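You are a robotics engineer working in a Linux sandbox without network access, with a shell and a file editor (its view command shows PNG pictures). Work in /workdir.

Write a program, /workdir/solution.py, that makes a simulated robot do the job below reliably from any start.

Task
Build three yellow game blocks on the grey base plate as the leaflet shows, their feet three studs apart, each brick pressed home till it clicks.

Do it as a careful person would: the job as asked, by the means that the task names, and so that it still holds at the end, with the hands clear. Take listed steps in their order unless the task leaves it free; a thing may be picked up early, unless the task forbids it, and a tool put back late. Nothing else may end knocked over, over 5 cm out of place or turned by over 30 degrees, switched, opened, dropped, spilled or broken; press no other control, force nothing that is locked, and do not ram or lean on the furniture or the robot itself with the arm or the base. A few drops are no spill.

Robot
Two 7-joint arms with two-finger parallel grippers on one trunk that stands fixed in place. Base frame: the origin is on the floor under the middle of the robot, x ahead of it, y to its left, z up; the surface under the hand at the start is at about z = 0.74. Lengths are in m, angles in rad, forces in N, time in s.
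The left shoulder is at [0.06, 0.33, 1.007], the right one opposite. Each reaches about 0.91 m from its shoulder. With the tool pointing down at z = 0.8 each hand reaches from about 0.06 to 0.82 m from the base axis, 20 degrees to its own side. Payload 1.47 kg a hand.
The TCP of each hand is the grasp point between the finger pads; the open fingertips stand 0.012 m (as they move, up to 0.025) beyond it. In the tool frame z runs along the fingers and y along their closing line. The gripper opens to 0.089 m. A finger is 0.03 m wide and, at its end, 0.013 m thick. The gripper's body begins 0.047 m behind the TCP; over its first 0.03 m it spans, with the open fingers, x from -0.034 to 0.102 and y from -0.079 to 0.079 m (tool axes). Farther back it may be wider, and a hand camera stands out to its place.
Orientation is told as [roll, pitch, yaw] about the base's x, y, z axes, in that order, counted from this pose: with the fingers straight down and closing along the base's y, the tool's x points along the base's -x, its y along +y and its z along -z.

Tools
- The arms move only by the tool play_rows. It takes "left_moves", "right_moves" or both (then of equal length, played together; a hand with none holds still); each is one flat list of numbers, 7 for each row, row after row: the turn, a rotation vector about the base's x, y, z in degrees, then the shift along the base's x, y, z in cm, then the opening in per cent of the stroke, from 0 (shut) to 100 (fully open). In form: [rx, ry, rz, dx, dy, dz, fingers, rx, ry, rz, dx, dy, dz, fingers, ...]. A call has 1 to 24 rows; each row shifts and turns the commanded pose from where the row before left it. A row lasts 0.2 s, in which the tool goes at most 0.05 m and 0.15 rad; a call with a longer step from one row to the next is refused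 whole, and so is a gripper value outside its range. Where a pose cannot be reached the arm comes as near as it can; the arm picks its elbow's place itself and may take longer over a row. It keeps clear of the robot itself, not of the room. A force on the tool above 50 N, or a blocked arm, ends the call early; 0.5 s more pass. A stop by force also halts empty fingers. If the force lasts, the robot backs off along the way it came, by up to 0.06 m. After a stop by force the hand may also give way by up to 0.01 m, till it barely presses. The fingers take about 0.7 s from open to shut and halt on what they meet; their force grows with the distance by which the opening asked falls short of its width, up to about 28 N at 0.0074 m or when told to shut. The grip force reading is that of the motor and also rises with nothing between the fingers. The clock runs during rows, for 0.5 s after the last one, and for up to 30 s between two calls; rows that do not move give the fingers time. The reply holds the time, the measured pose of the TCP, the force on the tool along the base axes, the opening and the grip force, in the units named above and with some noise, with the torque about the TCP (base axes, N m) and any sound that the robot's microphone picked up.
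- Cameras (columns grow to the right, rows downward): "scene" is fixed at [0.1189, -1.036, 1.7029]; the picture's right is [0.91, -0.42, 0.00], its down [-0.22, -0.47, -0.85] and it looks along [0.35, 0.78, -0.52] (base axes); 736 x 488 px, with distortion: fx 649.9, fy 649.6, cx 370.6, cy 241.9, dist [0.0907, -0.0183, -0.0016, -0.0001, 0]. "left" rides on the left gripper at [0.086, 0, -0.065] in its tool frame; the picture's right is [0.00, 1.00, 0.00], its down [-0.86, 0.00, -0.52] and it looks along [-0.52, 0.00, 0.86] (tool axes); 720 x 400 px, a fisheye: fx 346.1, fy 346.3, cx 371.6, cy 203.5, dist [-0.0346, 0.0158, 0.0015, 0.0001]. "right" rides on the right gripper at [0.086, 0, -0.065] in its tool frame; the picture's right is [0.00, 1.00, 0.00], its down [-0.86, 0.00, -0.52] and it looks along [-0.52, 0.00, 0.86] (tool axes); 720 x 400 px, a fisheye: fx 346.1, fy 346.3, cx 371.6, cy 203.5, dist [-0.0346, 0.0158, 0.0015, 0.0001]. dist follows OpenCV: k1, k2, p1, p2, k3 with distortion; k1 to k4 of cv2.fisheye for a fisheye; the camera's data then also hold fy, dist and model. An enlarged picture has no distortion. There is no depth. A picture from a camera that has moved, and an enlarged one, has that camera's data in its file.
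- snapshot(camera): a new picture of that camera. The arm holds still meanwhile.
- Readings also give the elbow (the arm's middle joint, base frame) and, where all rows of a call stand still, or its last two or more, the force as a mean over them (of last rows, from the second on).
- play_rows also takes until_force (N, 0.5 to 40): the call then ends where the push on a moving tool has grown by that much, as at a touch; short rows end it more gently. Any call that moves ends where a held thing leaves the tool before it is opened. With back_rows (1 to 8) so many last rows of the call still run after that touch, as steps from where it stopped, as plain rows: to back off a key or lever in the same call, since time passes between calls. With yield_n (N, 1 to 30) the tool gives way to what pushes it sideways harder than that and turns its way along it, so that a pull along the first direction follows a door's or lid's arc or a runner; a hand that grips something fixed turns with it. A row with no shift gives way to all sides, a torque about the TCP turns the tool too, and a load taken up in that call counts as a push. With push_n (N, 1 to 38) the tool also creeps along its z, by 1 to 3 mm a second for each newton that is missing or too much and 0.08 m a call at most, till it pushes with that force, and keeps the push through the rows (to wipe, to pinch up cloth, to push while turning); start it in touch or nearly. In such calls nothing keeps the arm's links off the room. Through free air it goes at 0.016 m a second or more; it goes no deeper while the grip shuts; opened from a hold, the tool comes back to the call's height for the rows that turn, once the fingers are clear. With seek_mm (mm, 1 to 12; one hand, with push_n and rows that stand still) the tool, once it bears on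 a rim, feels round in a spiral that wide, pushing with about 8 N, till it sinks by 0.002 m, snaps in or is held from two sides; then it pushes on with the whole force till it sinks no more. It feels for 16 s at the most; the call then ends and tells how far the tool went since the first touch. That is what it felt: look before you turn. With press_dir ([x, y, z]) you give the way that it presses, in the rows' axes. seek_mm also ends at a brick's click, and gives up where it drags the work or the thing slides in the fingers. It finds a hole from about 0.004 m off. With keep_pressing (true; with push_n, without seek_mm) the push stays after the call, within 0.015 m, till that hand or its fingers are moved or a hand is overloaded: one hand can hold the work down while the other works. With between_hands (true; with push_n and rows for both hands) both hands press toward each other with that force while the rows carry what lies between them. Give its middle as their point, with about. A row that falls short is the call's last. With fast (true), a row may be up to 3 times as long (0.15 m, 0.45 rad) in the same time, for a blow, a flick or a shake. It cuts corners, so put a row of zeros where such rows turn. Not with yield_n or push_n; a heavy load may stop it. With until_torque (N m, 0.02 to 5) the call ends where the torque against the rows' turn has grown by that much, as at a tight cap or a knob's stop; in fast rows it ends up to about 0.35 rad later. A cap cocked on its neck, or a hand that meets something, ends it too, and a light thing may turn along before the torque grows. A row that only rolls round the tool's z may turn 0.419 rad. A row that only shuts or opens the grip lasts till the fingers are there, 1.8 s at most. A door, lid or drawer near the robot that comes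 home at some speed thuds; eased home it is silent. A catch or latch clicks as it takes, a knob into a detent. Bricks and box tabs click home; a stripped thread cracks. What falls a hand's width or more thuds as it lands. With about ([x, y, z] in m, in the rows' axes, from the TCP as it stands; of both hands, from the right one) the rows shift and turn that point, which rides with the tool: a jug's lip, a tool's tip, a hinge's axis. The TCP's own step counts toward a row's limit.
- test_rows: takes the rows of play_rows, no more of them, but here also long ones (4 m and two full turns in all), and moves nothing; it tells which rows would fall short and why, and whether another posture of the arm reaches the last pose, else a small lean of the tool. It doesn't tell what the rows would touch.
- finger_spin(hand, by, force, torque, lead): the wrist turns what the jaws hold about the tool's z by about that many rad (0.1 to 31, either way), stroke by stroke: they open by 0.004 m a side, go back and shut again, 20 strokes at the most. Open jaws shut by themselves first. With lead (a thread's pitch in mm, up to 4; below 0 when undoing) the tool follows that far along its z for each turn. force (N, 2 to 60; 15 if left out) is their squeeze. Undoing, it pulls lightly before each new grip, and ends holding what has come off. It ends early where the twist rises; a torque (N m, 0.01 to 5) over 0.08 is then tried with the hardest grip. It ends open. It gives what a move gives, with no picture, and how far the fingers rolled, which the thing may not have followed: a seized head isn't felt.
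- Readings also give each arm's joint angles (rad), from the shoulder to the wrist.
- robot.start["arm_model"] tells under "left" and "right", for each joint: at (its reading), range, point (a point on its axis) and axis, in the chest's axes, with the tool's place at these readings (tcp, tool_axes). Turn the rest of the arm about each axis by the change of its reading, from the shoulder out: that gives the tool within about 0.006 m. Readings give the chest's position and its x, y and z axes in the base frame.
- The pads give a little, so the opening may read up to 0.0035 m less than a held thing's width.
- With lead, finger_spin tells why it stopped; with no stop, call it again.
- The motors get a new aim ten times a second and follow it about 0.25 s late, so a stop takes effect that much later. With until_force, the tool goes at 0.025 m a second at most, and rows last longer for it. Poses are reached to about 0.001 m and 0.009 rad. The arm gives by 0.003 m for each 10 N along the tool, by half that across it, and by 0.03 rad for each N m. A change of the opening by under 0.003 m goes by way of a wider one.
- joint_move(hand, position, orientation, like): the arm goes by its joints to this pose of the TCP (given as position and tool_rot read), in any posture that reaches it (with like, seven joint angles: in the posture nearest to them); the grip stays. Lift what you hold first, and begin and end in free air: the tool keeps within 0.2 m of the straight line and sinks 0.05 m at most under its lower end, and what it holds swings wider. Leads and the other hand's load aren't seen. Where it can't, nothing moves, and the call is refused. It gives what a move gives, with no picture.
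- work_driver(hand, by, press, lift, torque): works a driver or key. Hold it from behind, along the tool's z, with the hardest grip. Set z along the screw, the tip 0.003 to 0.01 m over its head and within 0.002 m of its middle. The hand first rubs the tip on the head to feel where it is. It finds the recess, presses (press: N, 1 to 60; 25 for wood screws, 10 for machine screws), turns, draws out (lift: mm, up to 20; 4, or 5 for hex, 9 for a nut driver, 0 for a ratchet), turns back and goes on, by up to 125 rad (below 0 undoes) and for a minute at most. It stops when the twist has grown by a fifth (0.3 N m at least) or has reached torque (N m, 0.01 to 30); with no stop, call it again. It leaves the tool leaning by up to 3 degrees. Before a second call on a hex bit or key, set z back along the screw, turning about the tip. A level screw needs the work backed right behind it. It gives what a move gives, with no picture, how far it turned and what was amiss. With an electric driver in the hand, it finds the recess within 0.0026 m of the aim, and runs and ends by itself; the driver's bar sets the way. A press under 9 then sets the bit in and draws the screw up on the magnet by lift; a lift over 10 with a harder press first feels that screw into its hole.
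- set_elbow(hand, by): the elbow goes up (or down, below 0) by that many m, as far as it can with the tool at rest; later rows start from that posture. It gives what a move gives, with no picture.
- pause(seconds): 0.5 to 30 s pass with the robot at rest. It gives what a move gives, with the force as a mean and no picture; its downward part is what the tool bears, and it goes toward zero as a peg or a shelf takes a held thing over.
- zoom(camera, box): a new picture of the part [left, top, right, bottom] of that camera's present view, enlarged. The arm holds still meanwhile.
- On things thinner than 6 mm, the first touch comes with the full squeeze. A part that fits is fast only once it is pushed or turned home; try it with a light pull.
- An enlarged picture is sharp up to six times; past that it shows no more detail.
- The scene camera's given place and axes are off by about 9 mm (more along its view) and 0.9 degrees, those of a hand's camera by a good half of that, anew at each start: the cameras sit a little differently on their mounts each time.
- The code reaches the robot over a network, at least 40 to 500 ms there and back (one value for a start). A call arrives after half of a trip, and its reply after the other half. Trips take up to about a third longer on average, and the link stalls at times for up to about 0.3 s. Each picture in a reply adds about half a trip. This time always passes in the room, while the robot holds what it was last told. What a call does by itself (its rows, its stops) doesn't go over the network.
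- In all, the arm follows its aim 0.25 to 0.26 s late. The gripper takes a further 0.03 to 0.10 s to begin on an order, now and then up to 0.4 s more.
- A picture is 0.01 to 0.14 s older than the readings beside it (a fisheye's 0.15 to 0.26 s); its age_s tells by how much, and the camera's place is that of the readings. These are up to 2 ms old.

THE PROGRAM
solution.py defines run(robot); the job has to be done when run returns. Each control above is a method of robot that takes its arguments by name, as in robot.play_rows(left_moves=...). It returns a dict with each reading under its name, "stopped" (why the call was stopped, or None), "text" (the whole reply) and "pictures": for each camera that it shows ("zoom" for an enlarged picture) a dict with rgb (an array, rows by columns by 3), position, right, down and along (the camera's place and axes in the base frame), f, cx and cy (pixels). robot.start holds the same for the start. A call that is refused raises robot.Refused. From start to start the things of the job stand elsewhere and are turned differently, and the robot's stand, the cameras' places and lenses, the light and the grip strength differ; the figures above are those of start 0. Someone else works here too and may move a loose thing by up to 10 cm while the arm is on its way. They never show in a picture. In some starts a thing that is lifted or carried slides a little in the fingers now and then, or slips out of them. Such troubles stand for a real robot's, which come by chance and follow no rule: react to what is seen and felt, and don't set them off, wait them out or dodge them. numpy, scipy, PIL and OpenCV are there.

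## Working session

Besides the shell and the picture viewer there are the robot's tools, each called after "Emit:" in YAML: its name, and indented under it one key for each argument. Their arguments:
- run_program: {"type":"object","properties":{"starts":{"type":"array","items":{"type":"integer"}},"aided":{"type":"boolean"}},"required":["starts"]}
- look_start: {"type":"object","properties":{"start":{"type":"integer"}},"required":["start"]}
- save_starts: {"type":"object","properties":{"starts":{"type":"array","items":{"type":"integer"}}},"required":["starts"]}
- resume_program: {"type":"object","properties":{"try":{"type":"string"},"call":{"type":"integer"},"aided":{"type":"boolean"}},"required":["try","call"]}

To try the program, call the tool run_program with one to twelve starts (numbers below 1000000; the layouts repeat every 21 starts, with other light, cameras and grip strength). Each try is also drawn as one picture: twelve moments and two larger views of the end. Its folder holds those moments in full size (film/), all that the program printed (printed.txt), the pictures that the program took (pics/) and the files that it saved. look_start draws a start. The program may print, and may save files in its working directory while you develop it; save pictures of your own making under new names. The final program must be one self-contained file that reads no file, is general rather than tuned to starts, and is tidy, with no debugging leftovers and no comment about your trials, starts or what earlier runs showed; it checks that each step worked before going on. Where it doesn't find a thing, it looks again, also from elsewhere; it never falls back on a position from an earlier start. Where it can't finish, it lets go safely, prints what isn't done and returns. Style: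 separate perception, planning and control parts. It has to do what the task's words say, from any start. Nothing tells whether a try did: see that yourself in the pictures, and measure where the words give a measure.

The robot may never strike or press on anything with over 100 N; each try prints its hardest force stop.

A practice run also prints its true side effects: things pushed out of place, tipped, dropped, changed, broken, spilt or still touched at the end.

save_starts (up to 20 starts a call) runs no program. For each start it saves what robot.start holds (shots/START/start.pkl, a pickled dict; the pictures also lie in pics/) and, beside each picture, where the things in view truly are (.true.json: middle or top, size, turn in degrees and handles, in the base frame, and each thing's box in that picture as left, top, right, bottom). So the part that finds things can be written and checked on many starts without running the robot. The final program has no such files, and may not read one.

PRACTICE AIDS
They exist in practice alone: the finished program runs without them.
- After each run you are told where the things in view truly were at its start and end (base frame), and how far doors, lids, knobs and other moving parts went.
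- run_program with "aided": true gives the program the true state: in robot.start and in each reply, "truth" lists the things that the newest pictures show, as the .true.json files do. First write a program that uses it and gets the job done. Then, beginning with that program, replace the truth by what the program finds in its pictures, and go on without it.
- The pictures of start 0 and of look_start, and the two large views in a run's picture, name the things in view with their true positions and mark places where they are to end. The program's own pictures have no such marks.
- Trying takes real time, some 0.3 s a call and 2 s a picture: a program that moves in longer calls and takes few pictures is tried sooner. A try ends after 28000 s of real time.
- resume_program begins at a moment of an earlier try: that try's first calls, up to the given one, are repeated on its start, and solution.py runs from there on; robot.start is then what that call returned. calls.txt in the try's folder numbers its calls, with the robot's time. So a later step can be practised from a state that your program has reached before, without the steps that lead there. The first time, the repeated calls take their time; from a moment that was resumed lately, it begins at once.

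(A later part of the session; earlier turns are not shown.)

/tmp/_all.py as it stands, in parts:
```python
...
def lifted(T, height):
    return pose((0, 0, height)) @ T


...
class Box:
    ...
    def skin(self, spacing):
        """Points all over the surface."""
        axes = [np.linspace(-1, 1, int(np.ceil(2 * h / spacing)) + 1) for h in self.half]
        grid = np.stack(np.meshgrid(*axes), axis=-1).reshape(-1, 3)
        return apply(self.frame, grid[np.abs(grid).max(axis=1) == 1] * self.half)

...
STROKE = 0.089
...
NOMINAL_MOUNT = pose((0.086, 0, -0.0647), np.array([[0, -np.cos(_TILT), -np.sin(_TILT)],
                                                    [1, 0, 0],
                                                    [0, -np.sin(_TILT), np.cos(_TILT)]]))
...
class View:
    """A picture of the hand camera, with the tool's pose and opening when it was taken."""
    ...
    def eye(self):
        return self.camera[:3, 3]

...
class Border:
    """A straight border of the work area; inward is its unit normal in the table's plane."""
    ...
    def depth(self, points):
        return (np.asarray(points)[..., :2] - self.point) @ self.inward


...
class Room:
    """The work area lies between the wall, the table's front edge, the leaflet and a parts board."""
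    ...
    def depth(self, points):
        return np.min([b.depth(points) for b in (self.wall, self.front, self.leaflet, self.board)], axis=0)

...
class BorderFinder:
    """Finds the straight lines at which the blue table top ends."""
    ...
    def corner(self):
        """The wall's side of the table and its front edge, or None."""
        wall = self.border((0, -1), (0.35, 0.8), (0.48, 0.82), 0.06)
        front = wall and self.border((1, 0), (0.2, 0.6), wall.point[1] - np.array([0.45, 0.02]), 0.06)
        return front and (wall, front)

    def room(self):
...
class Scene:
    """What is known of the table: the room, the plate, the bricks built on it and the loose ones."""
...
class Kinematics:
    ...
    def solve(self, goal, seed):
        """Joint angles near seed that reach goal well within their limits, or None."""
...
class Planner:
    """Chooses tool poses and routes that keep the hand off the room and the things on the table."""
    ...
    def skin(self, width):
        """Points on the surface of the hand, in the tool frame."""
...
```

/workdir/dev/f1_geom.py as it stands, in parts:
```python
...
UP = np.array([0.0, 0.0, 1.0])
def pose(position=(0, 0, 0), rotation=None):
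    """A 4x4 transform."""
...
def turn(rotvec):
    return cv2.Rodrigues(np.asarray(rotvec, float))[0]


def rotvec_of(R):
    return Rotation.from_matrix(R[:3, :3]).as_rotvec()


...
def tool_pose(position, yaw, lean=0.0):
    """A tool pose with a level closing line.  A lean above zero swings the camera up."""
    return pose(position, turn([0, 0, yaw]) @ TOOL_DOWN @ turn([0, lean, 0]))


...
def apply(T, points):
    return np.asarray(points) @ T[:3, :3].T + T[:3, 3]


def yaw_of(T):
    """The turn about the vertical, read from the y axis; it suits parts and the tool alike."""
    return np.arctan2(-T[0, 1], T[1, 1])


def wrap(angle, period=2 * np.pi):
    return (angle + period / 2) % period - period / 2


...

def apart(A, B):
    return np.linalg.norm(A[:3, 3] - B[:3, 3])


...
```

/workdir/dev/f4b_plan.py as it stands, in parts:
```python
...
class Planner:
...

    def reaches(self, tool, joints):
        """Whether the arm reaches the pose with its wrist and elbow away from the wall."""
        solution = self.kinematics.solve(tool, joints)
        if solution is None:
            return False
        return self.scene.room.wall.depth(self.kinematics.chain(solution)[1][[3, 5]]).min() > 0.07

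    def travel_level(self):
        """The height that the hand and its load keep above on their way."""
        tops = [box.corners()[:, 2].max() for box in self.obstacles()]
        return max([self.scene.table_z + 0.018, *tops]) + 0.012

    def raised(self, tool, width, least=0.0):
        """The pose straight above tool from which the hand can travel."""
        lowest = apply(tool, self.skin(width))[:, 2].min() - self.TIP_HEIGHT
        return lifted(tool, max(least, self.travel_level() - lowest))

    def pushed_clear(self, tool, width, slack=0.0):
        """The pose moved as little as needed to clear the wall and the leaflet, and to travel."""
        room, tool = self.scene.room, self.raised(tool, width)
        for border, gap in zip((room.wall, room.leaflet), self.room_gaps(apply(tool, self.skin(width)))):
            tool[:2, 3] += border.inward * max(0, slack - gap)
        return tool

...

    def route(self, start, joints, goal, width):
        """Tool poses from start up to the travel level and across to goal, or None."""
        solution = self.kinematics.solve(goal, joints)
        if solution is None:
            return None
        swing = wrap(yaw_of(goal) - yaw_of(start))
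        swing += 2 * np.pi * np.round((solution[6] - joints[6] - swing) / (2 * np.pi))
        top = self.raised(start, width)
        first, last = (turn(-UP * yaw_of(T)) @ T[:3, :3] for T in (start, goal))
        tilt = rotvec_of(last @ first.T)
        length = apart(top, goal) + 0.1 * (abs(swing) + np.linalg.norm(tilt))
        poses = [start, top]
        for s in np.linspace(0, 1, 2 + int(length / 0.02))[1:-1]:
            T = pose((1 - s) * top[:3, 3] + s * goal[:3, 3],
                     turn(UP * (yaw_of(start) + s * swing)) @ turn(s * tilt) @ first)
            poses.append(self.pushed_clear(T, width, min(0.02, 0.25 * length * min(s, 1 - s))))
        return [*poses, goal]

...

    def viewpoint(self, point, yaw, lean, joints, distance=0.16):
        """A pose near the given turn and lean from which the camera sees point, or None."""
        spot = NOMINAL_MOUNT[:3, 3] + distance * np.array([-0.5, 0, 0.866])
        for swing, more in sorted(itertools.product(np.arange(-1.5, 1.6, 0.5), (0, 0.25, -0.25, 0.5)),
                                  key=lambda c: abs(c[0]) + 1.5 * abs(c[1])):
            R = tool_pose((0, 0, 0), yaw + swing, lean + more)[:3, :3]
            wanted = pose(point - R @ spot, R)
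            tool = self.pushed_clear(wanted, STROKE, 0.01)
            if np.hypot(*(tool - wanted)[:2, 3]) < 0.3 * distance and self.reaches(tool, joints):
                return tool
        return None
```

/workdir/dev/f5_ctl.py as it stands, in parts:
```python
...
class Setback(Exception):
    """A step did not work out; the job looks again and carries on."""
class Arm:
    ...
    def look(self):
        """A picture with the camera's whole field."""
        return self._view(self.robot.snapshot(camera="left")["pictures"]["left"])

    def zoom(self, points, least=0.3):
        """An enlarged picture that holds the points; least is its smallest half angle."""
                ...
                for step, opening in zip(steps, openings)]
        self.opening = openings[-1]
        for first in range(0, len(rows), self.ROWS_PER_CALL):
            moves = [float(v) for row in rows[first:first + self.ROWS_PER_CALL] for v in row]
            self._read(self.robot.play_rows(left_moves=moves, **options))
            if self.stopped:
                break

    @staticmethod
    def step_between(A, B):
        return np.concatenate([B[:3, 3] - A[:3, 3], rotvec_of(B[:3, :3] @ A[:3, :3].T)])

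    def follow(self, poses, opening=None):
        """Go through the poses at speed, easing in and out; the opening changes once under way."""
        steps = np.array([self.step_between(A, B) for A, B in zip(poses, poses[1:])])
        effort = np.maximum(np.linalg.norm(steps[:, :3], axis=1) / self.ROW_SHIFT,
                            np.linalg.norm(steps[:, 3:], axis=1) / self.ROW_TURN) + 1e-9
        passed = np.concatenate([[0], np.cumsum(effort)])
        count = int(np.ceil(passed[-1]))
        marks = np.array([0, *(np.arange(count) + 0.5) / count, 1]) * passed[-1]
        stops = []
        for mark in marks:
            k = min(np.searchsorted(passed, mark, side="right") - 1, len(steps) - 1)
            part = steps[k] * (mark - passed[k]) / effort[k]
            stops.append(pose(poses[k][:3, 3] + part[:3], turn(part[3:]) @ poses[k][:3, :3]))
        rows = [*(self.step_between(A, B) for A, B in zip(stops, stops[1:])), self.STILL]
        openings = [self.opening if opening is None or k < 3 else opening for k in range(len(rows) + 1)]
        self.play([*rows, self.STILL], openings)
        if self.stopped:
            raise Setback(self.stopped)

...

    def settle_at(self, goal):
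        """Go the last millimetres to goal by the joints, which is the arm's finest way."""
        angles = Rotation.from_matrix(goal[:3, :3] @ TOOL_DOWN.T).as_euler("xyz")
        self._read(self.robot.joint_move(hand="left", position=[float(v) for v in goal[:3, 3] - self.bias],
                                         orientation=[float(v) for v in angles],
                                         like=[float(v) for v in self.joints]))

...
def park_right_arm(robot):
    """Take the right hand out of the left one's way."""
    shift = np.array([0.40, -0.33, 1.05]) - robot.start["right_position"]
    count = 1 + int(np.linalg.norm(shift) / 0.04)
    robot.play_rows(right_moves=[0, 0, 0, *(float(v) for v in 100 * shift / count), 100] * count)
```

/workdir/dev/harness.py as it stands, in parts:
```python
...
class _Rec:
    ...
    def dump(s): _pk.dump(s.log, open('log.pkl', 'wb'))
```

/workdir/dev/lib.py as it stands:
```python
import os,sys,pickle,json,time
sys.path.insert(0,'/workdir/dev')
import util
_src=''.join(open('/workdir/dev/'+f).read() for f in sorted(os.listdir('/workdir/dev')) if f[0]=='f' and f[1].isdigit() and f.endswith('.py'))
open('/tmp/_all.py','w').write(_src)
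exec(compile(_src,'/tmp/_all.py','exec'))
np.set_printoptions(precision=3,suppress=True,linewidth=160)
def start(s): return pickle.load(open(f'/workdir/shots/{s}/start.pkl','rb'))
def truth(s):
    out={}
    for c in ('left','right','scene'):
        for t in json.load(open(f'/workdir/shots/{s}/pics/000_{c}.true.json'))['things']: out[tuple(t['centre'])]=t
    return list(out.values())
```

View /tmp/o.png

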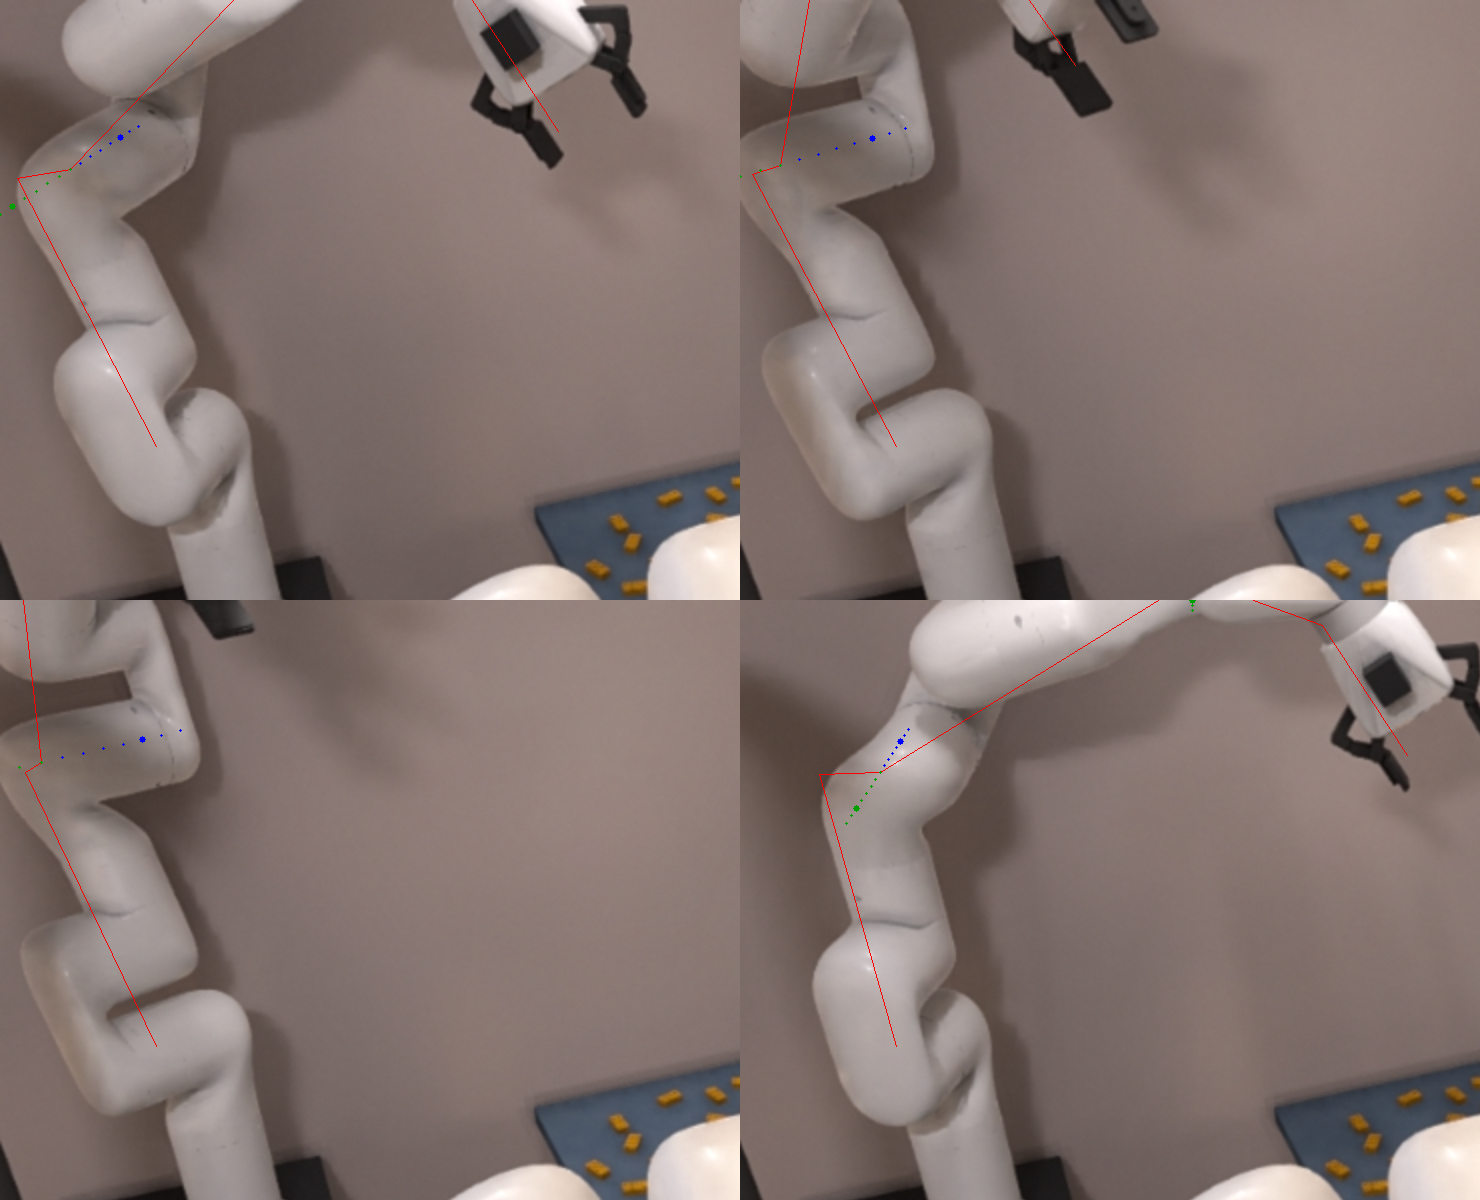

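```bash
cd /workdir/dev
cat > f4a_kin.py <<'E'


# ============================================================================================
# Planning
# ============================================================================================

class Kinematics:
    """The left arm's chain of joints.  Its swivel is the elbow's angle from upright, away from the wall."""

    JOINT_STIFFNESS = np.array([1300, 1300, 870, 870, 870, 700, 700.0])         # N m / rad
    TOOL_GIVE = np.array([0.00015, 0.00015, 0.0003])                            # m / N
    LIMIT_MARGINS = np.array([[0.2, 0.2, 0.2, 0.65, 0.2, 0.2, 0.2], [-0.2, -0.2, -0.2, -0.35, -0.2, -0.2, -0.2]]).T
    HOME = np.array([-0.8, 0.6, 0.9, 1.6, -0.5, 1.2, 0.0])
    SWIVEL = 0.6

    def __init__(self, start):
        model = start["arm_model"]["left"]
        chest = pose(start["chest position"], np.array(start["chest axes"]).T)
        self.rest, self.limits = np.array(model["at"]), np.array(model["range"]) + self.LIMIT_MARGINS
        self.points = apply(chest, model["point"])
        self.axes = np.array(model["axis"]) @ chest[:3, :3].T
        self.axes /= np.linalg.norm(self.axes, axis=1, keepdims=True)
        self.tool = chest @ pose(model["tcp"], np.array(model["tool_axes"]).T)

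    def chain(self, joints):
        """The tool's pose, and a point on each joint's axis and that axis."""
        T, points, axes = np.eye(4), [], []
        for point, axis, angle in zip(self.points, self.axes, joints - self.rest):
            points.append(T[:3, :3] @ point + T[:3, 3])
            axes.append(T[:3, :3] @ axis)
            R = turn(axis * angle)
            T = T @ pose(point - R @ point, R)
        return T @ self.tool, np.array(points), np.array(axes)

    @staticmethod
    def jacobian(points, axes, at):
        return np.vstack([np.cross(axes, at - points).T, axes.T])

    def swivel(self, joints):
        shoulder, elbow, wrist = self.chain(joints)[1][[1, 3, 5]]
        inward = unit(np.cross(wrist - shoulder, UP))
        upward = unit(np.cross(inward, wrist - shoulder))
        return np.arctan2((elbow - shoulder) @ inward, (elbow - shoulder) @ upward)

    def approach(self, goal, joints, swivel=None):
        """The joint angles at goal, or None.  Without a swivel they change as little as they can."""
        joints = np.array(joints, float)
        for _ in range(20):
            tool, points, axes = self.chain(joints)
            error, J = step_between(tool, goal), self.jacobian(points, axes, tool[:3, 3])
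            if swivel is not None:
                line = unit(points[5] - points[1])
                sweep = np.cross(line, points[3] - points[1])
                error = np.append(error, wrap(swivel - self.swivel(joints)) * (sweep @ sweep))
                J = np.vstack([J, sweep @ self.jacobian(points, axes, points[3])[:3] * (np.arange(7) < 3)])
            if np.abs(error).max() < 0.0005:
                return joints
            step = J.T @ np.linalg.solve(J @ J.T + 1e-5 * np.eye(len(J)), error)
            joints += step * min(1, 0.5 / np.abs(step).max())
        return None

    def posture(self, goal, swivel=SWIVEL):
        """The joint angles at goal with that swivel, or None if they come near their limits."""
        seed = self.HOME.copy()
        seed[6] += wrap(yaw_of(goal) - yaw_of(self.chain(seed)[0]))
        joints = self.approach(goal, seed, swivel)
        if joints is None:
            return None
        joints[6] = wrap(joints[6])
        return joints if self.within_limits(joints) else None

    def within_limits(self, joints, slack=0.0):
        return ((joints > self.limits[:, 0] - slack) & (joints < self.limits[:, 1] + slack)).all()

    def housings(self, joints):
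        """Middles and radii of balls round the parts of the elbow and the wrist that stand out."""
        _, points, axes = self.chain(joints)
        elbow, wrist, flange = points[[3, 5, 6]]
        forearm = wrist + axes[4] * ((elbow - wrist) @ axes[4])
        return (np.array([elbow + 0.09 * axes[3], forearm + 0.085 * axes[3], wrist + 0.06 * axes[5],
                          wrist + 0.055 * axes[5] + 0.08 * axes[4], flange + 0.11 * axes[6]]),
                np.array([0.065, 0.06, 0.045, 0.04, 0.048]))

    def give(self, joints, contact):
        """How far the tool is shifted and turned (six values) by each newton that pushes up at contact."""
        tool, points, axes = self.chain(joints)
        torques = self.jacobian(points, axes, contact)[2]
        give = self.jacobian(points, axes, tool[:3, 3]) @ (torques / self.JOINT_STIFFNESS)
        give[:3] += tool[:3, :3] @ (self.TOOL_GIVE * tool[2, :3])
        return give
E
python - <<'E'
s=open('f1_geom.py').read()
s=s.replace('''def apart(A, B):''','''def step_between(A, B):
    """The shift and the rotation vector, in the base's axes, that lead from pose A to pose B."""
    return np.concatenate([B[:3, 3] - A[:3, 3], rotvec_of(B[:3, :3] @ A[:3, :3].T)])


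def unit(v):
    return v / np.linalg.norm(v)


def apart(A, B):''')
open('f1_geom.py','w').write(s)
s=open('f5_ctl.py').read()
s=s.replace('''    @staticmethod
    def step_between(A, B):
        return np.concatenate([B[:3, 3] - A[:3, 3], rotvec_of(B[:3, :3] @ A[:3, :3].T)])

''','').replace('self.step_between','step_between')
open('f5_ctl.py','w').write(s)
E
cat > _a.py <<'E'
from lib import *
kin=Kinematics(start(0))
t=time.time();n=0
for x in (0.33,0.45,0.6,0.72,0.77,0.8):
  for y in (0.0,0.25,0.42,0.58):
    out=[]
    for yaw in (-20,-90,-180,-270,-340):
        q=kin.posture(tool_pose((x,y,0.77),np.radians(yaw))); n+=1
        out.append('-' if q is None else '%.2f'%q[6])
        if q is not None: qq=q
    c,r=kin.housings(qq)
    print(x,y,out,np.round(qq[:6],2),np.round(c[:,1]+r,3))
print((time.time()-t)/n)
for q in ([0.35,0.35,0,1.5,1.57,0.0,1.5],[0.35,0.35,0,1.5,-1.57,0.0,1.5],[0.35,0.35,0,1.5,0,0.3,1.5]):
    T,p,a=kin.chain(np.array(q)); c,r=kin.housings(np.array(q)); print(T[:3,3],p[5],a[5],c[:,1]+r)
E
python _a.py
```

```text
0.33 0.0 ['-', '1.80', '0.23', '-1.34', '-2.57'] [-1.04 -0.65  1.94  2.34  0.93  0.78] [0.245 0.169 0.121 0.123 0.048]
0.33 0.25 ['-', '-', '-', '-', '-'] [-1.04 -0.65  1.94  2.34  0.93  0.78] [0.245 0.169 0.121 0.123 0.048]
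0.33 0.42 ['-', '-', '-', '-', '-'] [-1.04 -0.65  1.94  2.34  0.93  0.78] [0.245 0.169 0.121 0.123 0.048]
0.33 0.58 ['1.34', '0.12', '-1.45', '-', '2.04'] [ 0.73  0.61 -1.38  2.54  0.99  0.74] [0.377 0.393 0.556 0.497 0.628]
0.45 0.0 ['-', '1.71', '0.14', '-1.43', '-2.65'] [ 1.62  0.75 -0.99  2.02  0.85  0.86] [0.226 0.156 0.115 0.113 0.048]
0.45 0.25 ['2.31', '1.09', '-0.48', '-2.05', '-'] [ 1.54  0.63 -1.28  2.44  0.96  0.76] [0.282 0.232 0.313 0.278 0.298]
0.45 0.42 ['1.88', '0.66', '-0.91', '-2.48', '2.58'] [ 1.1   0.63 -1.27  2.43  0.96  0.76] [0.326 0.303 0.442 0.39  0.468]
0.45 0.58 ['1.60', '0.38', '-1.19', '-2.76', '2.30'] [ 0.51  0.69 -1.1   2.21  0.9   0.81] [0.402 0.402 0.577 0.516 0.628]
0.6 0.0 ['-', '1.73', '0.16', '-1.41', '-2.63'] [ 1.09  0.96 -0.76  1.44  0.72  1.03] [0.242 0.178 0.116 0.118 0.048]
0.6 0.25 ['2.42', '1.20', '-0.37', '-1.94', '-'] [ 0.95  0.79 -0.91  1.88  0.81  0.89] [0.304 0.255 0.323 0.291 0.298]
0.6 0.42 ['2.11', '0.89', '-0.68', '-2.25', '2.81'] [ 0.63  0.8  -0.91  1.87  0.81  0.9 ] [0.365 0.334 0.464 0.416 0.468]
0.6 0.58 ['1.91', '0.69', '-0.88', '-2.45', '2.61'] [ 0.21  0.88 -0.82  1.65  0.75  0.96] [0.449 0.431 0.605 0.546 0.628]
0.72 0.0 ['-', '-', '-', '-', '-'] [ 0.21  0.88 -0.82  1.65  0.75  0.96] [0.449 0.431 0.605 0.546 0.628]
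0.72 0.25 ['2.58', '1.36', '-0.21', '-1.78', '-'] [ 0.56  1.05 -0.71  1.24  0.69  1.1 ] [0.352 0.301 0.338 0.313 0.298]
0.72 0.42 ['2.33', '1.11', '-0.46', '-2.03', '-'] [ 0.3   1.05 -0.71  1.23  0.69  1.1 ] [0.421 0.379 0.485 0.443 0.468]
0.72 0.58 ['2.20', '0.97', '-0.60', '-2.17', '-'] [-0.07  1.22 -0.68  0.86  0.67  1.24] [0.517 0.48  0.632 0.58  0.628]
0.77 0.0 ['-', '-', '-', '-', '-'] [-0.07  1.22 -0.68  0.86  0.67  1.24] [0.517 0.48  0.632 0.58  0.628]
0.77 0.25 ['2.69', '1.47', '-0.10', '-1.67', '-'] [ 0.36  1.28 -0.71  0.72  0.71  1.3 ] [0.393 0.335 0.347 0.329 0.298]
0.77 0.42 ['2.47', '1.25', '-0.33', '-1.90', '-'] [ 0.11  1.28 -0.68  0.71  0.68  1.3 ] [0.467 0.417 0.497 0.463 0.468]
0.77 0.58 ['-', '-', '-', '-', '-'] [ 0.11  1.28 -0.68  0.71  0.68  1.3 ] [0.467 0.417 0.497 0.463 0.468]
0.8 0.0 ['-', '-', '-', '-', '-'] [ 0.11  1.28 -0.68  0.71  0.68  1.3 ] [0.467 0.417 0.497 0.463 0.468]
0.8 0.25 ['-', '-', '-', '-', '-'] [ 0.11  1.28 -0.68  0.71  0.68  1.3 ] [0.467 0.417 0.497 0.463 0.468]
0.8 0.42 ['-', '-', '-', '-', '-'] [ 0.11  1.28 -0.68  0.71  0.68  1.3 ] [0.467 0.417 0.497 0.463 0.468]
0.8 0.58 ['-', '-', '-', '-', '-'] [ 0.11  1.28 -0.68  0.71  0.68  1.3 ] [0.467 0.417 0.497 0.463 0.468]
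0.01945052742958069
[0.779 0.149 1.176] [0.53  0.159 1.244] [-0.259  0.095 -0.961] [0.428 0.411 0.209 0.23  0.282]
[0.727 0.006 1.176] [0.53  0.159 1.244] [ 0.259 -0.094  0.961] [0.428 0.411 0.198 0.22  0.139]
[0.763 0.073 1.173] [0.53  0.159 1.244] [0.343 0.939 0.   ] [0.428 0.411 0.26  0.277 0.196]
```

```bash
cd /workdir/dev; python - <<'E'
s=open('f4a_kin.py').read()
s=s.replace("[-0.2, -0.2, -0.2, -0.35, -0.2, -0.2, -0.2]","[-0.2, -0.2, -0.2, -0.1, -0.2, -0.2, -0.2]")
s=s.replace("HOME = np.array([-0.8, 0.6, 0.9, 1.6, -0.5, 1.2, 0.0])","HOME = np.array([0.95, 0.8, -0.9, 1.9, 0.8, 0.9, 0.0])")
s=s.replace('''    def swivel(self, joints):
        shoulder, elbow, wrist = self.chain(joints)[1][[1, 3, 5]]
''','''    @staticmethod
    def swivel(points):
        shoulder, elbow, wrist = points[[1, 3, 5]]
''').replace("self.swivel(joints)","self.swivel(points)").replace("for _ in range(20):","for _ in range(12):")
open('f4a_kin.py','w').write(s)
E
cat > _a.py <<'E'
from lib import *
kin=Kinematics(start(0))
t=time.time();n=0
for x in (0.33,0.36,0.4,0.77):
  for y in (0.0,0.25,0.33,0.42,0.58):
    q=kin.posture(tool_pose((x,y,0.77),np.radians(-180))); n+=1
    if q is None: print(x,y,None); continue
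    c,r=kin.housings(q)
    print(x,y,np.round(q,2),np.round(c[:,1]+r,3))
print((time.time()-t)/n)
for s in (0,4,14,17,15):
    st=start(s); kin=Kinematics(st); q0=np.array(st['left_joint angles']); T0=kin.chain(q0)[0]
    for stage in ((0.45,0.05,1.0),(0.45,0.15,1.0)):
        q=q0.copy()
        for u in np.linspace(0,1,12)[1:]: q=kin.approach(pose(T0[:3,3]*(1-u)+u*np.array(stage),T0[:3,:3]),q)
        q1=kin.posture(tool_pose((0.58,0.1,0.93),-np.pi/2,0.35))
        path=[q+(q1-q)*u for u in np.linspace(0,1,20)]
        H=[kin.housings(p) for p in path]; P=np.array([kin.chain(p)[0][:3,3] for p in path])
        print(s,np.round(q,2),np.round(q1,2),'maxy',np.round(np.max([c[:,1]+r for c,r in H],axis=0),3),P.min(0),P.max(0))
E
python _a.py
```

```text
0.33 0.0 [ 2.11  0.65 -1.2   2.34  0.93  0.78  0.23] [0.245 0.169 0.12  0.123 0.048]
0.33 0.25 [ 2.22  0.61 -1.71  2.83  1.05  0.71 -0.44] [0.301 0.244 0.317 0.285 0.298]
0.33 0.33 [ 2.    0.61 -1.76  2.87  1.05  0.71 -0.73] [0.301 0.261 0.369 0.326 0.378]
0.33 0.42 [ 1.59  0.6  -1.69  2.82  1.05  0.71 -1.05] [0.307 0.29  0.429 0.376 0.468]
0.33 0.58 [ 0.73  0.61 -1.38  2.54  0.99  0.74 -1.45] [0.377 0.392 0.556 0.497 0.628]
0.36 0.0 [ 1.98  0.67 -1.15  2.27  0.92  0.8   0.19] [0.237 0.163 0.118 0.119 0.048]
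0.36 0.25 [ 2.02  0.6  -1.59  2.74  1.03  0.71 -0.47] [0.292 0.237 0.314 0.281 0.298]
0.36 0.33 [ 1.82  0.6  -1.63  2.77  1.04  0.71 -0.73] [0.297 0.258 0.369 0.325 0.378]
0.36 0.42 [ 1.46  0.6  -1.58  2.73  1.03  0.72 -1.02] [0.311 0.293 0.431 0.379 0.468]
0.36 0.58 [ 0.68  0.62 -1.3   2.47  0.97  0.75 -1.39] [0.383 0.394 0.561 0.502 0.628]
0.4 0.0 [ 1.81  0.7  -1.07  2.17  0.89  0.82  0.16] [0.231 0.158 0.116 0.116 0.048]
0.4 0.25 [ 1.79  0.61 -1.44  2.61  1.01  0.73 -0.49] [0.285 0.232 0.312 0.278 0.298]
0.4 0.33 [ 1.61  0.6  -1.48  2.64  1.02  0.73 -0.72] [0.296 0.258 0.369 0.325 0.378]
0.4 0.42 [ 1.29  0.61 -1.43  2.6   1.    0.73 -0.98] [0.317 0.297 0.436 0.383 0.468]
0.4 0.58 [ 0.61  0.65 -1.21  2.36  0.94  0.77 -1.3 ] [0.391 0.397 0.568 0.508 0.628]
0.77 0.0 None
0.77 0.25 [ 0.34  1.26 -0.64  0.73  0.63  1.28 -0.08] [0.4   0.346 0.349 0.332 0.298]
0.77 0.33 [ 0.25  1.23 -0.63  0.8   0.63  1.25 -0.21] [0.427 0.377 0.418 0.392 0.378]
0.77 0.42 [ 0.09  1.27 -0.6   0.71  0.6   1.28 -0.31] [0.474 0.429 0.499 0.466 0.468]
0.77 0.58 None
0.0063520073890686035
0 [-1.22 -0.9   1.34  1.86  0.87  1.57  3.13] [ 1.22  0.72 -0.96  1.47  0.25  1.36  1.85] maxy [0.475 0.464 0.351 0.357 0.3  ] [0.42  0.031 0.927] [0.58  0.12  1.223]
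0 [-1.18 -0.84  1.21  2.05  0.77  1.5   2.95] [ 1.22  0.72 -0.96  1.47  0.25  1.36  1.85] maxy [0.477 0.465 0.372 0.373 0.324] [0.44  0.1   0.924] [0.58  0.151 1.165]
4 [-1.16 -0.72  1.41  1.88  0.71  1.44  3.23] [ 1.22  0.72 -0.96  1.47  0.25  1.36  1.85] maxy [0.469 0.457 0.327 0.337 0.271] [0.441 0.039 0.922] [0.58  0.111 1.179]
4 [-1.07 -0.66  1.21  2.07  0.63  1.38  3.06] [ 1.22  0.72 -0.96  1.47  0.25  1.36  1.85] maxy [0.473 0.46  0.352 0.358 0.299] [0.45  0.1   0.919] [0.58 0.15 1.12]
14 [-1.09 -0.44  1.51  1.91  0.46  1.29  3.41] [ 1.22  0.72 -0.96  1.47  0.25  1.36  1.85] maxy [0.463 0.45  0.296 0.313 0.231] [0.45  0.047 0.91 ] [0.58  0.11  1.109]
14 [-0.9  -0.46  1.15  2.09  0.43  1.27  3.22] [ 1.22  0.72 -0.96  1.47  0.25  1.36  1.85] maxy [0.469 0.455 0.331 0.34  0.27 ] [0.45 0.1  0.91] [0.58  0.15  1.065]
17 [-1.16 -0.7   1.42  1.88  0.7   1.43  3.24] [ 1.21  0.72 -0.96  1.46  0.25  1.36  1.85] maxy [0.468 0.456 0.325 0.336 0.268] [0.442 0.039 0.922] [0.58  0.111 1.175]
17 [-1.06 -0.65  1.21  2.07  0.61  1.37  3.07] [ 1.21  0.72 -0.96  1.46  0.25  1.36  1.85] maxy [0.473 0.46  0.35  0.356 0.297] [0.45  0.1   0.918] [0.58  0.15  1.115]
15 [-0.52  0.04  1.16  1.93 -0.04  1.2   3.79] [ 1.22  0.72 -0.96  1.47  0.25  1.36  1.85] maxy [0.452 0.434 0.228 0.256 0.146] [0.45  0.05  0.876] [0.58  0.113 1.   ]
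15 [-0.49 -0.24  0.85  2.11  0.19  1.2   3.41] [ 1.22  0.72 -0.96  1.47  0.25  1.36  1.85] maxy [0.463 0.445 0.303 0.317 0.232] [0.45 0.1  0.9 ] [0.58  0.15  1.009]
```

```bash
cd /workdir/dev; cat > _a.py <<'E'
from lib import *
V=np.array([0.5,0.1,0.3,1.9,0.05,1.2,1.8])
for s in range(20):
    st=start(s); kin=Kinematics(st); q0=np.array(st['left_joint angles']); plan=Planner(kin,Scene())
    wall,front=BorderFinder([View(st['pictures']['left'],NOMINAL_MOUNT,STROKE)],0.74).corner()
    q1=kin.posture(tool_pose((front.point[0]+0.2,wall.point[1]-0.4,0.93),-np.pi/2,0.35))
    out=[]
    for a,b in ((q0,V),(V,q1)):
        path=[a+(b-a)*u for u in np.linspace(0,1,30)]
        H=[kin.housings(p) for p in path]; S=np.array([apply(kin.chain(p)[0],plan.skin(STROKE)) for p in path])
        out+= [min((wall.depth(c)-r).min() for c,r in H), wall.depth(S[0]).min(),wall.depth(S).min(), S[...,2].min(), S[...,1].min()]
    print(s,np.round(q0,2),np.round(out,3),np.round(st['right_position'],2))
print(kin.chain(V)[0])
E
python _a.py
```

```text
0 [-1.17 -0.83  0.66  2.36  0.47  1.51  2.42] [ 0.014 -0.019 -0.019  0.957 -0.088  0.063  0.387  0.303  0.902 -0.088] [ 0.51 -0.02  1.01]
1 [-1.03 -0.48  0.51  2.21  0.23  1.36  2.53] [ 0.047  0.009  0.009  0.957 -0.088  0.158  0.485  0.316  0.863 -0.088] [0.46 0.04 1.01]
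2 [-0.7  -0.54  0.33  2.18  0.17  1.48  2.71] [ 0.03   0.009  0.009  0.957 -0.088  0.106  0.433  0.314  0.889 -0.088] [ 0.46 -0.02  1.05]
3 [-1.07 -0.37  0.72  2.15  0.25  1.29  2.68] [ 0.073  0.05   0.05   0.957 -0.088  0.158  0.484  0.316  0.882 -0.088] [ 0.46 -0.01  1.01]
4 [-1.16 -0.56  0.61  2.12  0.31  1.51  2.49] [ 0.031 -0.009 -0.009  0.957 -0.088  0.12   0.447  0.316  0.858 -0.088] [0.39 0.05 1.07]
5 [-1.1  -1.16  0.6   2.58  0.55  1.63  2.35] [ 0.073  0.077  0.077  0.956 -0.088  0.121  0.441  0.317  0.87  -0.088] [0.46 0.03 1.04]
6 [-1.09 -0.84  0.53  2.45  0.39  1.46  2.38] [ 0.092  0.052  0.052  0.956 -0.088  0.156  0.483  0.316  0.863 -0.088] [0.46 0.04 1.03]
7 [-0.49 -0.27  0.11  2.03  0.03  1.38  2.75] [ 0.026  0.01   0.01   0.957 -0.088  0.164  0.491  0.316  0.864 -0.088] [ 0.46 -0.    1.01]
8 [-0.97 -0.53  0.5   2.13  0.25  1.49  2.59] [ 0.03  -0.002 -0.002  0.957 -0.087  0.112  0.439  0.315  0.889 -0.087] [0.46 0.02 1.03]
9 [-0.7  -0.34  0.34  2.1   0.11  1.36  2.74] [ 0.051  0.033  0.033  0.957 -0.088  0.16   0.487  0.316  0.88  -0.088] [0.46 0.   1.04]
10 [-1.46 -0.43  1.    2.22  0.39  1.19  2.49] [ 0.061  0.021  0.021  0.957 -0.088  0.164  0.491  0.316  0.88  -0.088] [0.39 0.03 1.06]
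11 [-0.9  -0.89  0.44  2.48  0.34  1.5   2.51] [ 0.108  0.092  0.092  0.957 -0.087  0.164  0.491  0.316  0.878 -0.087] [0.46 0.03 1.05]
12 [-0.77 -1.03  0.38  2.62  0.32  1.52  2.56] [ 0.053  0.061  0.061  0.957 -0.088  0.112  0.442  0.315  0.885 -0.088] [0.46 0.01 1.02]
13 [-0.95 -0.64  0.59  2.16  0.34  1.54  2.67] [ 0.012  0.016  0.016  0.957 -0.088  0.064  0.391  0.31   0.882 -0.088] [ 0.39 -0.03  1.05]
14 [-0.84 -0.65  0.62  2.34  0.37  1.36  2.74] [ 0.017  0.038  0.038  0.957 -0.088  0.065  0.389  0.31   0.883 -0.088] [ 0.39 -0.04  1.07]
15 [-0.71 -0.43  0.1   2.28  0.04  1.3   2.51] [ 0.047  0.008  0.008  0.957 -0.088  0.216  0.543  0.316  0.855 -0.088] [0.46 0.03 0.99]
16 [-0.75 -1.    0.3   2.49  0.25  1.63  2.57] [ 0.054  0.053  0.053  0.957 -0.088  0.113  0.438  0.315  0.89  -0.088] [0.46 0.04 1.03]Traceback (most recent call last):
  File "/workdir/dev/_a.py", line 9, in <module>
    path=[a+(b-a)*u for u in np.linspace(0,1,30)]
             ~^~
TypeError: unsupported operand type(s) for -: 'NoneType' and 'float'
```

```bash
cd /workdir/dev; sed -i 's/V=np.array(\[0.5,0.1,0.3,1.9,0.05,1.2,1.8\])/V=np.array([0.05,0.05,0.95,1.9,0.05,1.2,1.8])/; s/front.point\[0\]+0.2,/min(0.6,front.point[0]+0.2),/; s/print(s,np.round(q0,2),np.round(out,3).*/print(s,np.round(out,3),round((wall.depth(kin.housings(q0)[0])-kin.housings(q0)[1]).min(),3))/' _a.py; python _a.py
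```

```text
0 [ 0.022 -0.019 -0.019  0.992 -0.15   0.067  0.455  0.312  0.873 -0.15 ] 0.022
1 [ 0.047  0.009  0.009  0.992 -0.15   0.161  0.552  0.316  0.847 -0.15 ] 0.047
2 [ 0.03   0.009  0.009  0.992 -0.15   0.109  0.5    0.316  0.862 -0.15 ] 0.03
3 [ 0.073  0.05   0.05   0.992 -0.15   0.161  0.551  0.316  0.853 -0.15 ] 0.073
4 [ 0.031 -0.009 -0.009  0.992 -0.15   0.125  0.514  0.316  0.842 -0.15 ] 0.031
5 [ 0.111  0.077  0.077  0.992 -0.15   0.125  0.509  0.317  0.855 -0.15 ] 0.117
6 [ 0.092  0.052  0.052  0.991 -0.15   0.159  0.55   0.316  0.847 -0.15 ] 0.092
7 [ 0.026  0.01   0.01   0.992 -0.15   0.167  0.558  0.316  0.848 -0.15 ] 0.026
8 [ 0.03  -0.002 -0.002  0.992 -0.149  0.115  0.505  0.316  0.861 -0.149] 0.03
9 [ 0.051  0.033  0.033  0.992 -0.15   0.162  0.554  0.316  0.852 -0.15 ] 0.051
10 [ 0.061  0.021  0.021  0.964 -0.15   0.166  0.558  0.316  0.851 -0.15 ] 0.061
11 [ 0.131  0.092  0.092  0.991 -0.149  0.166  0.557  0.316  0.851 -0.149] 0.131
12 [ 0.092  0.061  0.061  0.989 -0.15   0.116  0.509  0.315  0.86  -0.15 ] 0.094
13 [ 0.039  0.016  0.016  0.992 -0.15   0.068  0.458  0.313  0.868 -0.15 ] 0.039
14 [ 0.046  0.038  0.038  0.991 -0.15   0.07   0.457  0.313  0.869 -0.15 ] 0.057
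15 [ 0.047  0.008  0.008  0.988 -0.15   0.218  0.61   0.316  0.838 -0.15 ] 0.047
16 [ 0.087  0.053  0.053  0.992 -0.15   0.116  0.505  0.316  0.862 -0.15 ] 0.087
17 [ 0.038  0.006  0.006  0.992 -0.15   0.07   0.46   0.312  0.872 -0.15 ] 0.038
18 [ 0.034  0.001  0.001  0.992 -0.15   0.074  0.461  0.314  0.867 -0.15 ] 0.034
19 [ 0.028 -0.004 -0.004  0.992 -0.15   0.068  0.456  0.315  0.852 -0.15 ] 0.028
[[ 0.68   0.73  -0.066  0.316]
 [ 0.728 -0.683 -0.058 -0.086]
 [-0.088 -0.009 -0.996  1.006]
 [ 0.     0.     0.     1.   ]]
```

```bash
cd /workdir/dev; python - <<'E'
s=open('f4b_plan.py').read()
a=s.index('    def reaches(self, tool, joints):'); b=s.index('    def travel_level')
s=s[:a]+'''    def arm_is_clear(self, joints):
        middles, radii = self.kinematics.housings(joints)
        return (self.scene.room.wall.depth(middles) > radii).all()

    def reaches(self, tool):
        """Whether the arm reaches the pose with its wrist and elbow clear of the wall."""
        joints = self.kinematics.posture(tool)
        return joints is not None and self.arm_is_clear(joints)

'''+s[b:]
a=s.index('    def route(self'); b=s.index('    def viewpoint')
s=s[:a]+'''    def path(self, start, goal, roll, width):
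        """Tool poses from start up to the travel level and across to goal; the wrist turns by about roll."""
        swing = wrap(yaw_of(goal) - yaw_of(start))
        swing += 2 * np.pi * np.round((roll - swing) / (2 * np.pi))
        top = self.raised(start, width)
        first, last = (turn(-UP * yaw_of(T)) @ T[:3, :3] for T in (start, goal))
        tilt = rotvec_of(last @ first.T)
        length = apart(top, goal) + 0.1 * (abs(swing) + np.linalg.norm(tilt))
        poses = [start, top]
        for s in np.linspace(0, 1, 2 + int(length / 0.02))[1:-1]:
            T = pose((1 - s) * top[:3, 3] + s * goal[:3, 3],
                     turn(UP * (yaw_of(start) + s * swing)) @ turn(s * tilt) @ first)
            poses.append(self.pushed_clear(T, width, min(0.04, 0.5 * length * min(s, 1 - s))))
        return [*poses, goal]

    def postures_along(self, poses, joints):
        """The joint angles that the arm takes by itself along the poses, as far as they are safe."""
        postures = [joints]
        for T in poses[1:]:
            joints = self.kinematics.approach(T, joints)
            if joints is None or not self.kinematics.within_limits(joints, 0.1):
                break
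            if not self.arm_is_clear(joints) and apart(T, poses[0]) > 0.06:
                break
            postures.append(joints)
        return postures

    def route(self, start, joints, goal, width, below=None):
        """The legs of a way to goal, each a list of poses with the posture to take first, or None.

        The elbow drifts as the hand turns, so it may have to be swung back on the way.
        below is a pose that the hand is to sink to afterwards.
        """
        final = self.kinematics.posture(goal)
        if final is None:
            return None
        poses = self.path(start, goal, final[6] - joints[6], width)
        whole = poses if below is None else [*poses, below]
        forward = self.postures_along(whole, joints)
        if len(forward) == len(whole) and self.arm_is_clear(forward[-1]):
            if abs(self.kinematics.swivel(self.kinematics.chain(forward[-1])[1]) - Kinematics.SWIVEL) < 0.25:
                return [(None, poses)]
        backward = self.postures_along(poses[::-1], final)
        shared = range(max(1, len(poses) - len(backward)), min(len(forward), len(poses)))
        if not shared:
            return None
        k = shared[len(shared) // 2]
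        stop = self.pushed_clear(lifted(poses[k], 0.015), width, 0.025)
        return [(None, [*poses[:k + 1], stop]), (backward[len(poses) - 1 - k], [stop, *poses[k:]])]

    def survey_poses(self, shift=0.0):
        """Poses from which the camera looks down on the right, middle and left part of the work area."""
        wall, front = self.scene.room.wall, self.scene.room.front
        return [tool_pose((min(0.6, front.point[0] + 0.2) + shift, wall.point[1] - inside, self.scene.table_z + 0.19),
                          -np.pi / 2, np.radians(20)) for inside in (0.40, 0.26, 0.125)]

'''+s[b:]
s=s.replace("lean, joints, distance=0.16","lean, distance=0.16").replace("self.reaches(tool, joints)","self.reaches(tool)")
open('f4b_plan.py','w').write(s)
s=open('f5_ctl.py').read()
s=s.replace('''    def settle_at(self, goal):
        """Go the last millimetres to goal by the joints, which is the arm's finest way."""
''','''    def settle_at(self, goal, posture=None):
        """Go to goal by the joints, which is the arm's finest way, and end near the posture."""
        posture = self.joints if posture is None else posture
''').replace("like=[float(v) for v in self.joints]))","like=[float(v) for v in posture]))\n        if self.stopped:\n            raise Setback(self.stopped)")
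s=s.replace("[0.40, -0.33, 1.05]","[0.40, -0.38, 1.05]")
open('f5_ctl.py','w').write(s)
s=open('f4a_kin.py').read()
s=s.replace("    SWIVEL = 0.6\n","    UNFOLDING = np.array([0.05, 0.05, 0.85, 1.9, 0.05, 1.2, 1.8])     # the elbow comes over the shoulder here\n    SWIVEL = 0.6\n")
open('f4a_kin.py','w').write(s)
E
cat > x_survey.py <<'E'
def run(robot):
    robot=_Rec(robot)
    try:
        arm=Arm(robot); scene=Scene(); kin=Kinematics(robot.start); plan=Planner(kin,scene)
        v=View(robot.start['pictures']['left'],NOMINAL_MOUNT,STROKE)
        wall,front=BorderFinder([v],0.74).corner()
        park_right_arm(robot)
        scene.room=Room(wall,front,Border(front.point+(0.38,0),np.array([-1.,0])),Border(wall.point-(0,0.44),np.array([0,1.])))
        arm.settle_at(kin.chain(kin.UNFOLDING)[0],kin.UNFOLDING)
        if WRIST:
            for q in ([0.5,0.35,0,1.5,1.57,0.0,1.5],[0.5,0.35,0,1.5,-1.57,0.0,1.5]):
                arm.settle_at(kin.chain(np.array(q))[0],q); robot.snapshot(camera='scene')
        T=plan.survey_poses()[0]; arm.settle_at(T,kin.posture(T))
        def go(T,opening=None):
            legs=plan.route(arm.tool,arm.joints,T,STROKE)
            for posture,poses in legs:
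                if posture is not None: arm.settle_at(poses[0],posture)
                arm.follow(poses,opening)
            print(robot.t,len(legs),round(kin.swivel(kin.chain(arm.joints)[1]),2),np.round(step_between(arm.tool,T)*1000).astype(int),end=' | ')
        views=[arm.look()]
        for T in plan.survey_poses()[1:]:
            go(T); views.append(arm.look())
        scene.room=BorderFinder(views,0.74).room()
        P=[t for t in robot.start['truth']+robot.truth if t['name']=='grey base plate'][-1]; c=np.array(P['centre'])
        for yaw,lean in ((-100,-15),(-140,20),(-180,-15),(-220,25),(-260,-15),(-280,15)):
            T=plan.viewpoint(c,np.radians(yaw),np.radians(lean),0.19)
            if T is None: print('none'); continue
            go(T)
            arm.zoom(c+np.array([[-.07,-.07,0],[.07,.07,0],[-.07,.07,0],[.07,-.07,0]]))
        B=[t for t in robot.start['truth'] if 'brick' in t['name']]
        for t in B[:4]:
            c=np.array(t['centre']); T=plan.viewpoint(c,yaw_of(arm.tool),0)
            if T is None: print('none',c); continue
            go(T,0.042); arm.zoom(c+np.array([[-.05,-.05,0],[.05,.05,0],[-.05,.05,0],[.05,-.05,0]]))
    finally: robot.dump()
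WRIST=True
E
cat > fake.py <<'E'
"""kinematic dry run of the planner parts"""
from lib import *
for s in range(20):
    st=start(s); kin=Kinematics(st); scene=Scene(); plan=Planner(kin,scene)
    wall,front=BorderFinder([View(st['pictures']['left'],NOMINAL_MOUNT,STROKE)],0.74).corner()
    scene.room=Room(wall,front,Border(front.point+(0.42,0),np.array([-1.,0])),Border(wall.point-(0,0.46),np.array([0,1.])))
    T0=plan.survey_poses()[0]; q=kin.posture(T0); out=[]; t0=time.time()
    def go(T):
        global T0,q
        if T is None: out.append('N'); return
        legs=plan.route(T0,q,T,STROKE)
        if legs is None: out.append('X'); return
        for posture,poses in legs:
            if posture is not None: q=posture
            for P in poses: q=kin.approach(P,q)
        T0=T; out.append(str(len(legs)))
    for T in plan.survey_poses()[1:]: go(T)
    c=np.array([t for t in truth(s) if 'plate' in t['name']][0]['centre'])
    for yaw,lean in ((-100,-15),(-140,20),(-180,-15),(-220,25),(-260,-15),(-280,15)): go(plan.viewpoint(c,np.radians(yaw),np.radians(lean),0.19))
    for t in truth(s):
        if 'brick' in t['name']: go(plan.viewpoint(np.array(t['centre']),np.radians(np.random.uniform(-340,-20)),0))
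    print(s,''.join(out),round(time.time()-t0,1))
E
python fake.py
```

```text
0 11211222211111222222222 3.0
1 11211222211122122221212 2.7
2 111122211112121X1112121 2.2
3 11211222211121211222222 2.1
4 11222212211111111121222 1.6
5 11211222221122122212222 2.1
6 11211222221122222112221 2.1
7 11211222111221222222211 1.7
8 11211222212221221221222 2.0
9 11211222221212111212122 2.3
10 11211221221112211112111 1.6
11 1121122222212212111X221 2.2
12 11211221112211112222112 1.8
13 1121121121221122212X221 2.3
14 11211211222111122122112 1.8
15 11211221122222222212222 3.1
16 11211221222111221122121 2.0
17 1111222211XX21112121221 1.9
18 11211222211222221111122 2.0
19 11221212211121222112212 1.9
```

```bash
cd /workdir/dev; python - <<'E'
s=open('fake.py').read()
s=s.replace("if legs is None: out.append('X'); return","""if legs is None:
            out.append('X'); f=kin.posture(T); P=plan.path(T0,T,f[6]-q[6],STROKE); a=plan.postures_along(P,q); b=plan.postures_along(P[::-1],f)
            print('  ',T0[:3,3],round(yaw_of(T0),2),'->',T[:3,3],round(yaw_of(T),2),len(P),len(a),len(b),a[-1],b[-1],kin.approach(P[len(a)],a[-1]) is None, wall.depth(kin.housings(a[-1])[0])-kin.housings(a[-1])[1]); return""")
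s=s.replace("    print(s,''.join(out),round(time.time()-t0,1))","").replace("for s in range(20):","for s in (2,11,13,17,17,17,0,0):")
open('_a.py','w').write(s)
E
python _a.py
```

```text
   [0.788 0.112 0.816] -2.74 -> [0.774 0.265 0.82 ] 0.71 26 16 2 [ 0.234  1.219 -0.28   0.585  0.368  1.319 -1.198] [ 0.263  1.269 -0.628  0.542  0.61   1.434 -2.366] False [0.044 0.076 0.138 0.142 0.197]
   [0.821 0.162 0.808] -3.06 -> [0.772 0.308 0.82 ] -1.23 22 12 3 [ 0.444  1.322 -0.869  0.609  0.631  1.28   1.028] [ 0.216  1.289 -0.614  0.501  0.543  1.443  1.666] False [0.107 0.173 0.181 0.192 0.243]
   [0.791 0.157 0.808] 2.05 -> [0.773 0.266 0.82 ] 0.89 16 6 1 [ 0.305  1.265 -0.679  0.653  1.026  1.354 -1.6  ] [ 0.293  1.221 -0.629  0.648  0.598  1.384 -2.327] False [0.061 0.116 0.111 0.128 0.146]
   [0.764 0.313 0.82 ] -3.04 -> [0.799 0.127 0.819] -0.54 26 5 6 [ 0.253  1.236 -0.659  0.62   0.636  1.433  0.293] [ 0.33   1.264 -0.542  0.573  0.701  1.282  2.075] False [0.045 0.098 0.083 0.102 0.131]
```

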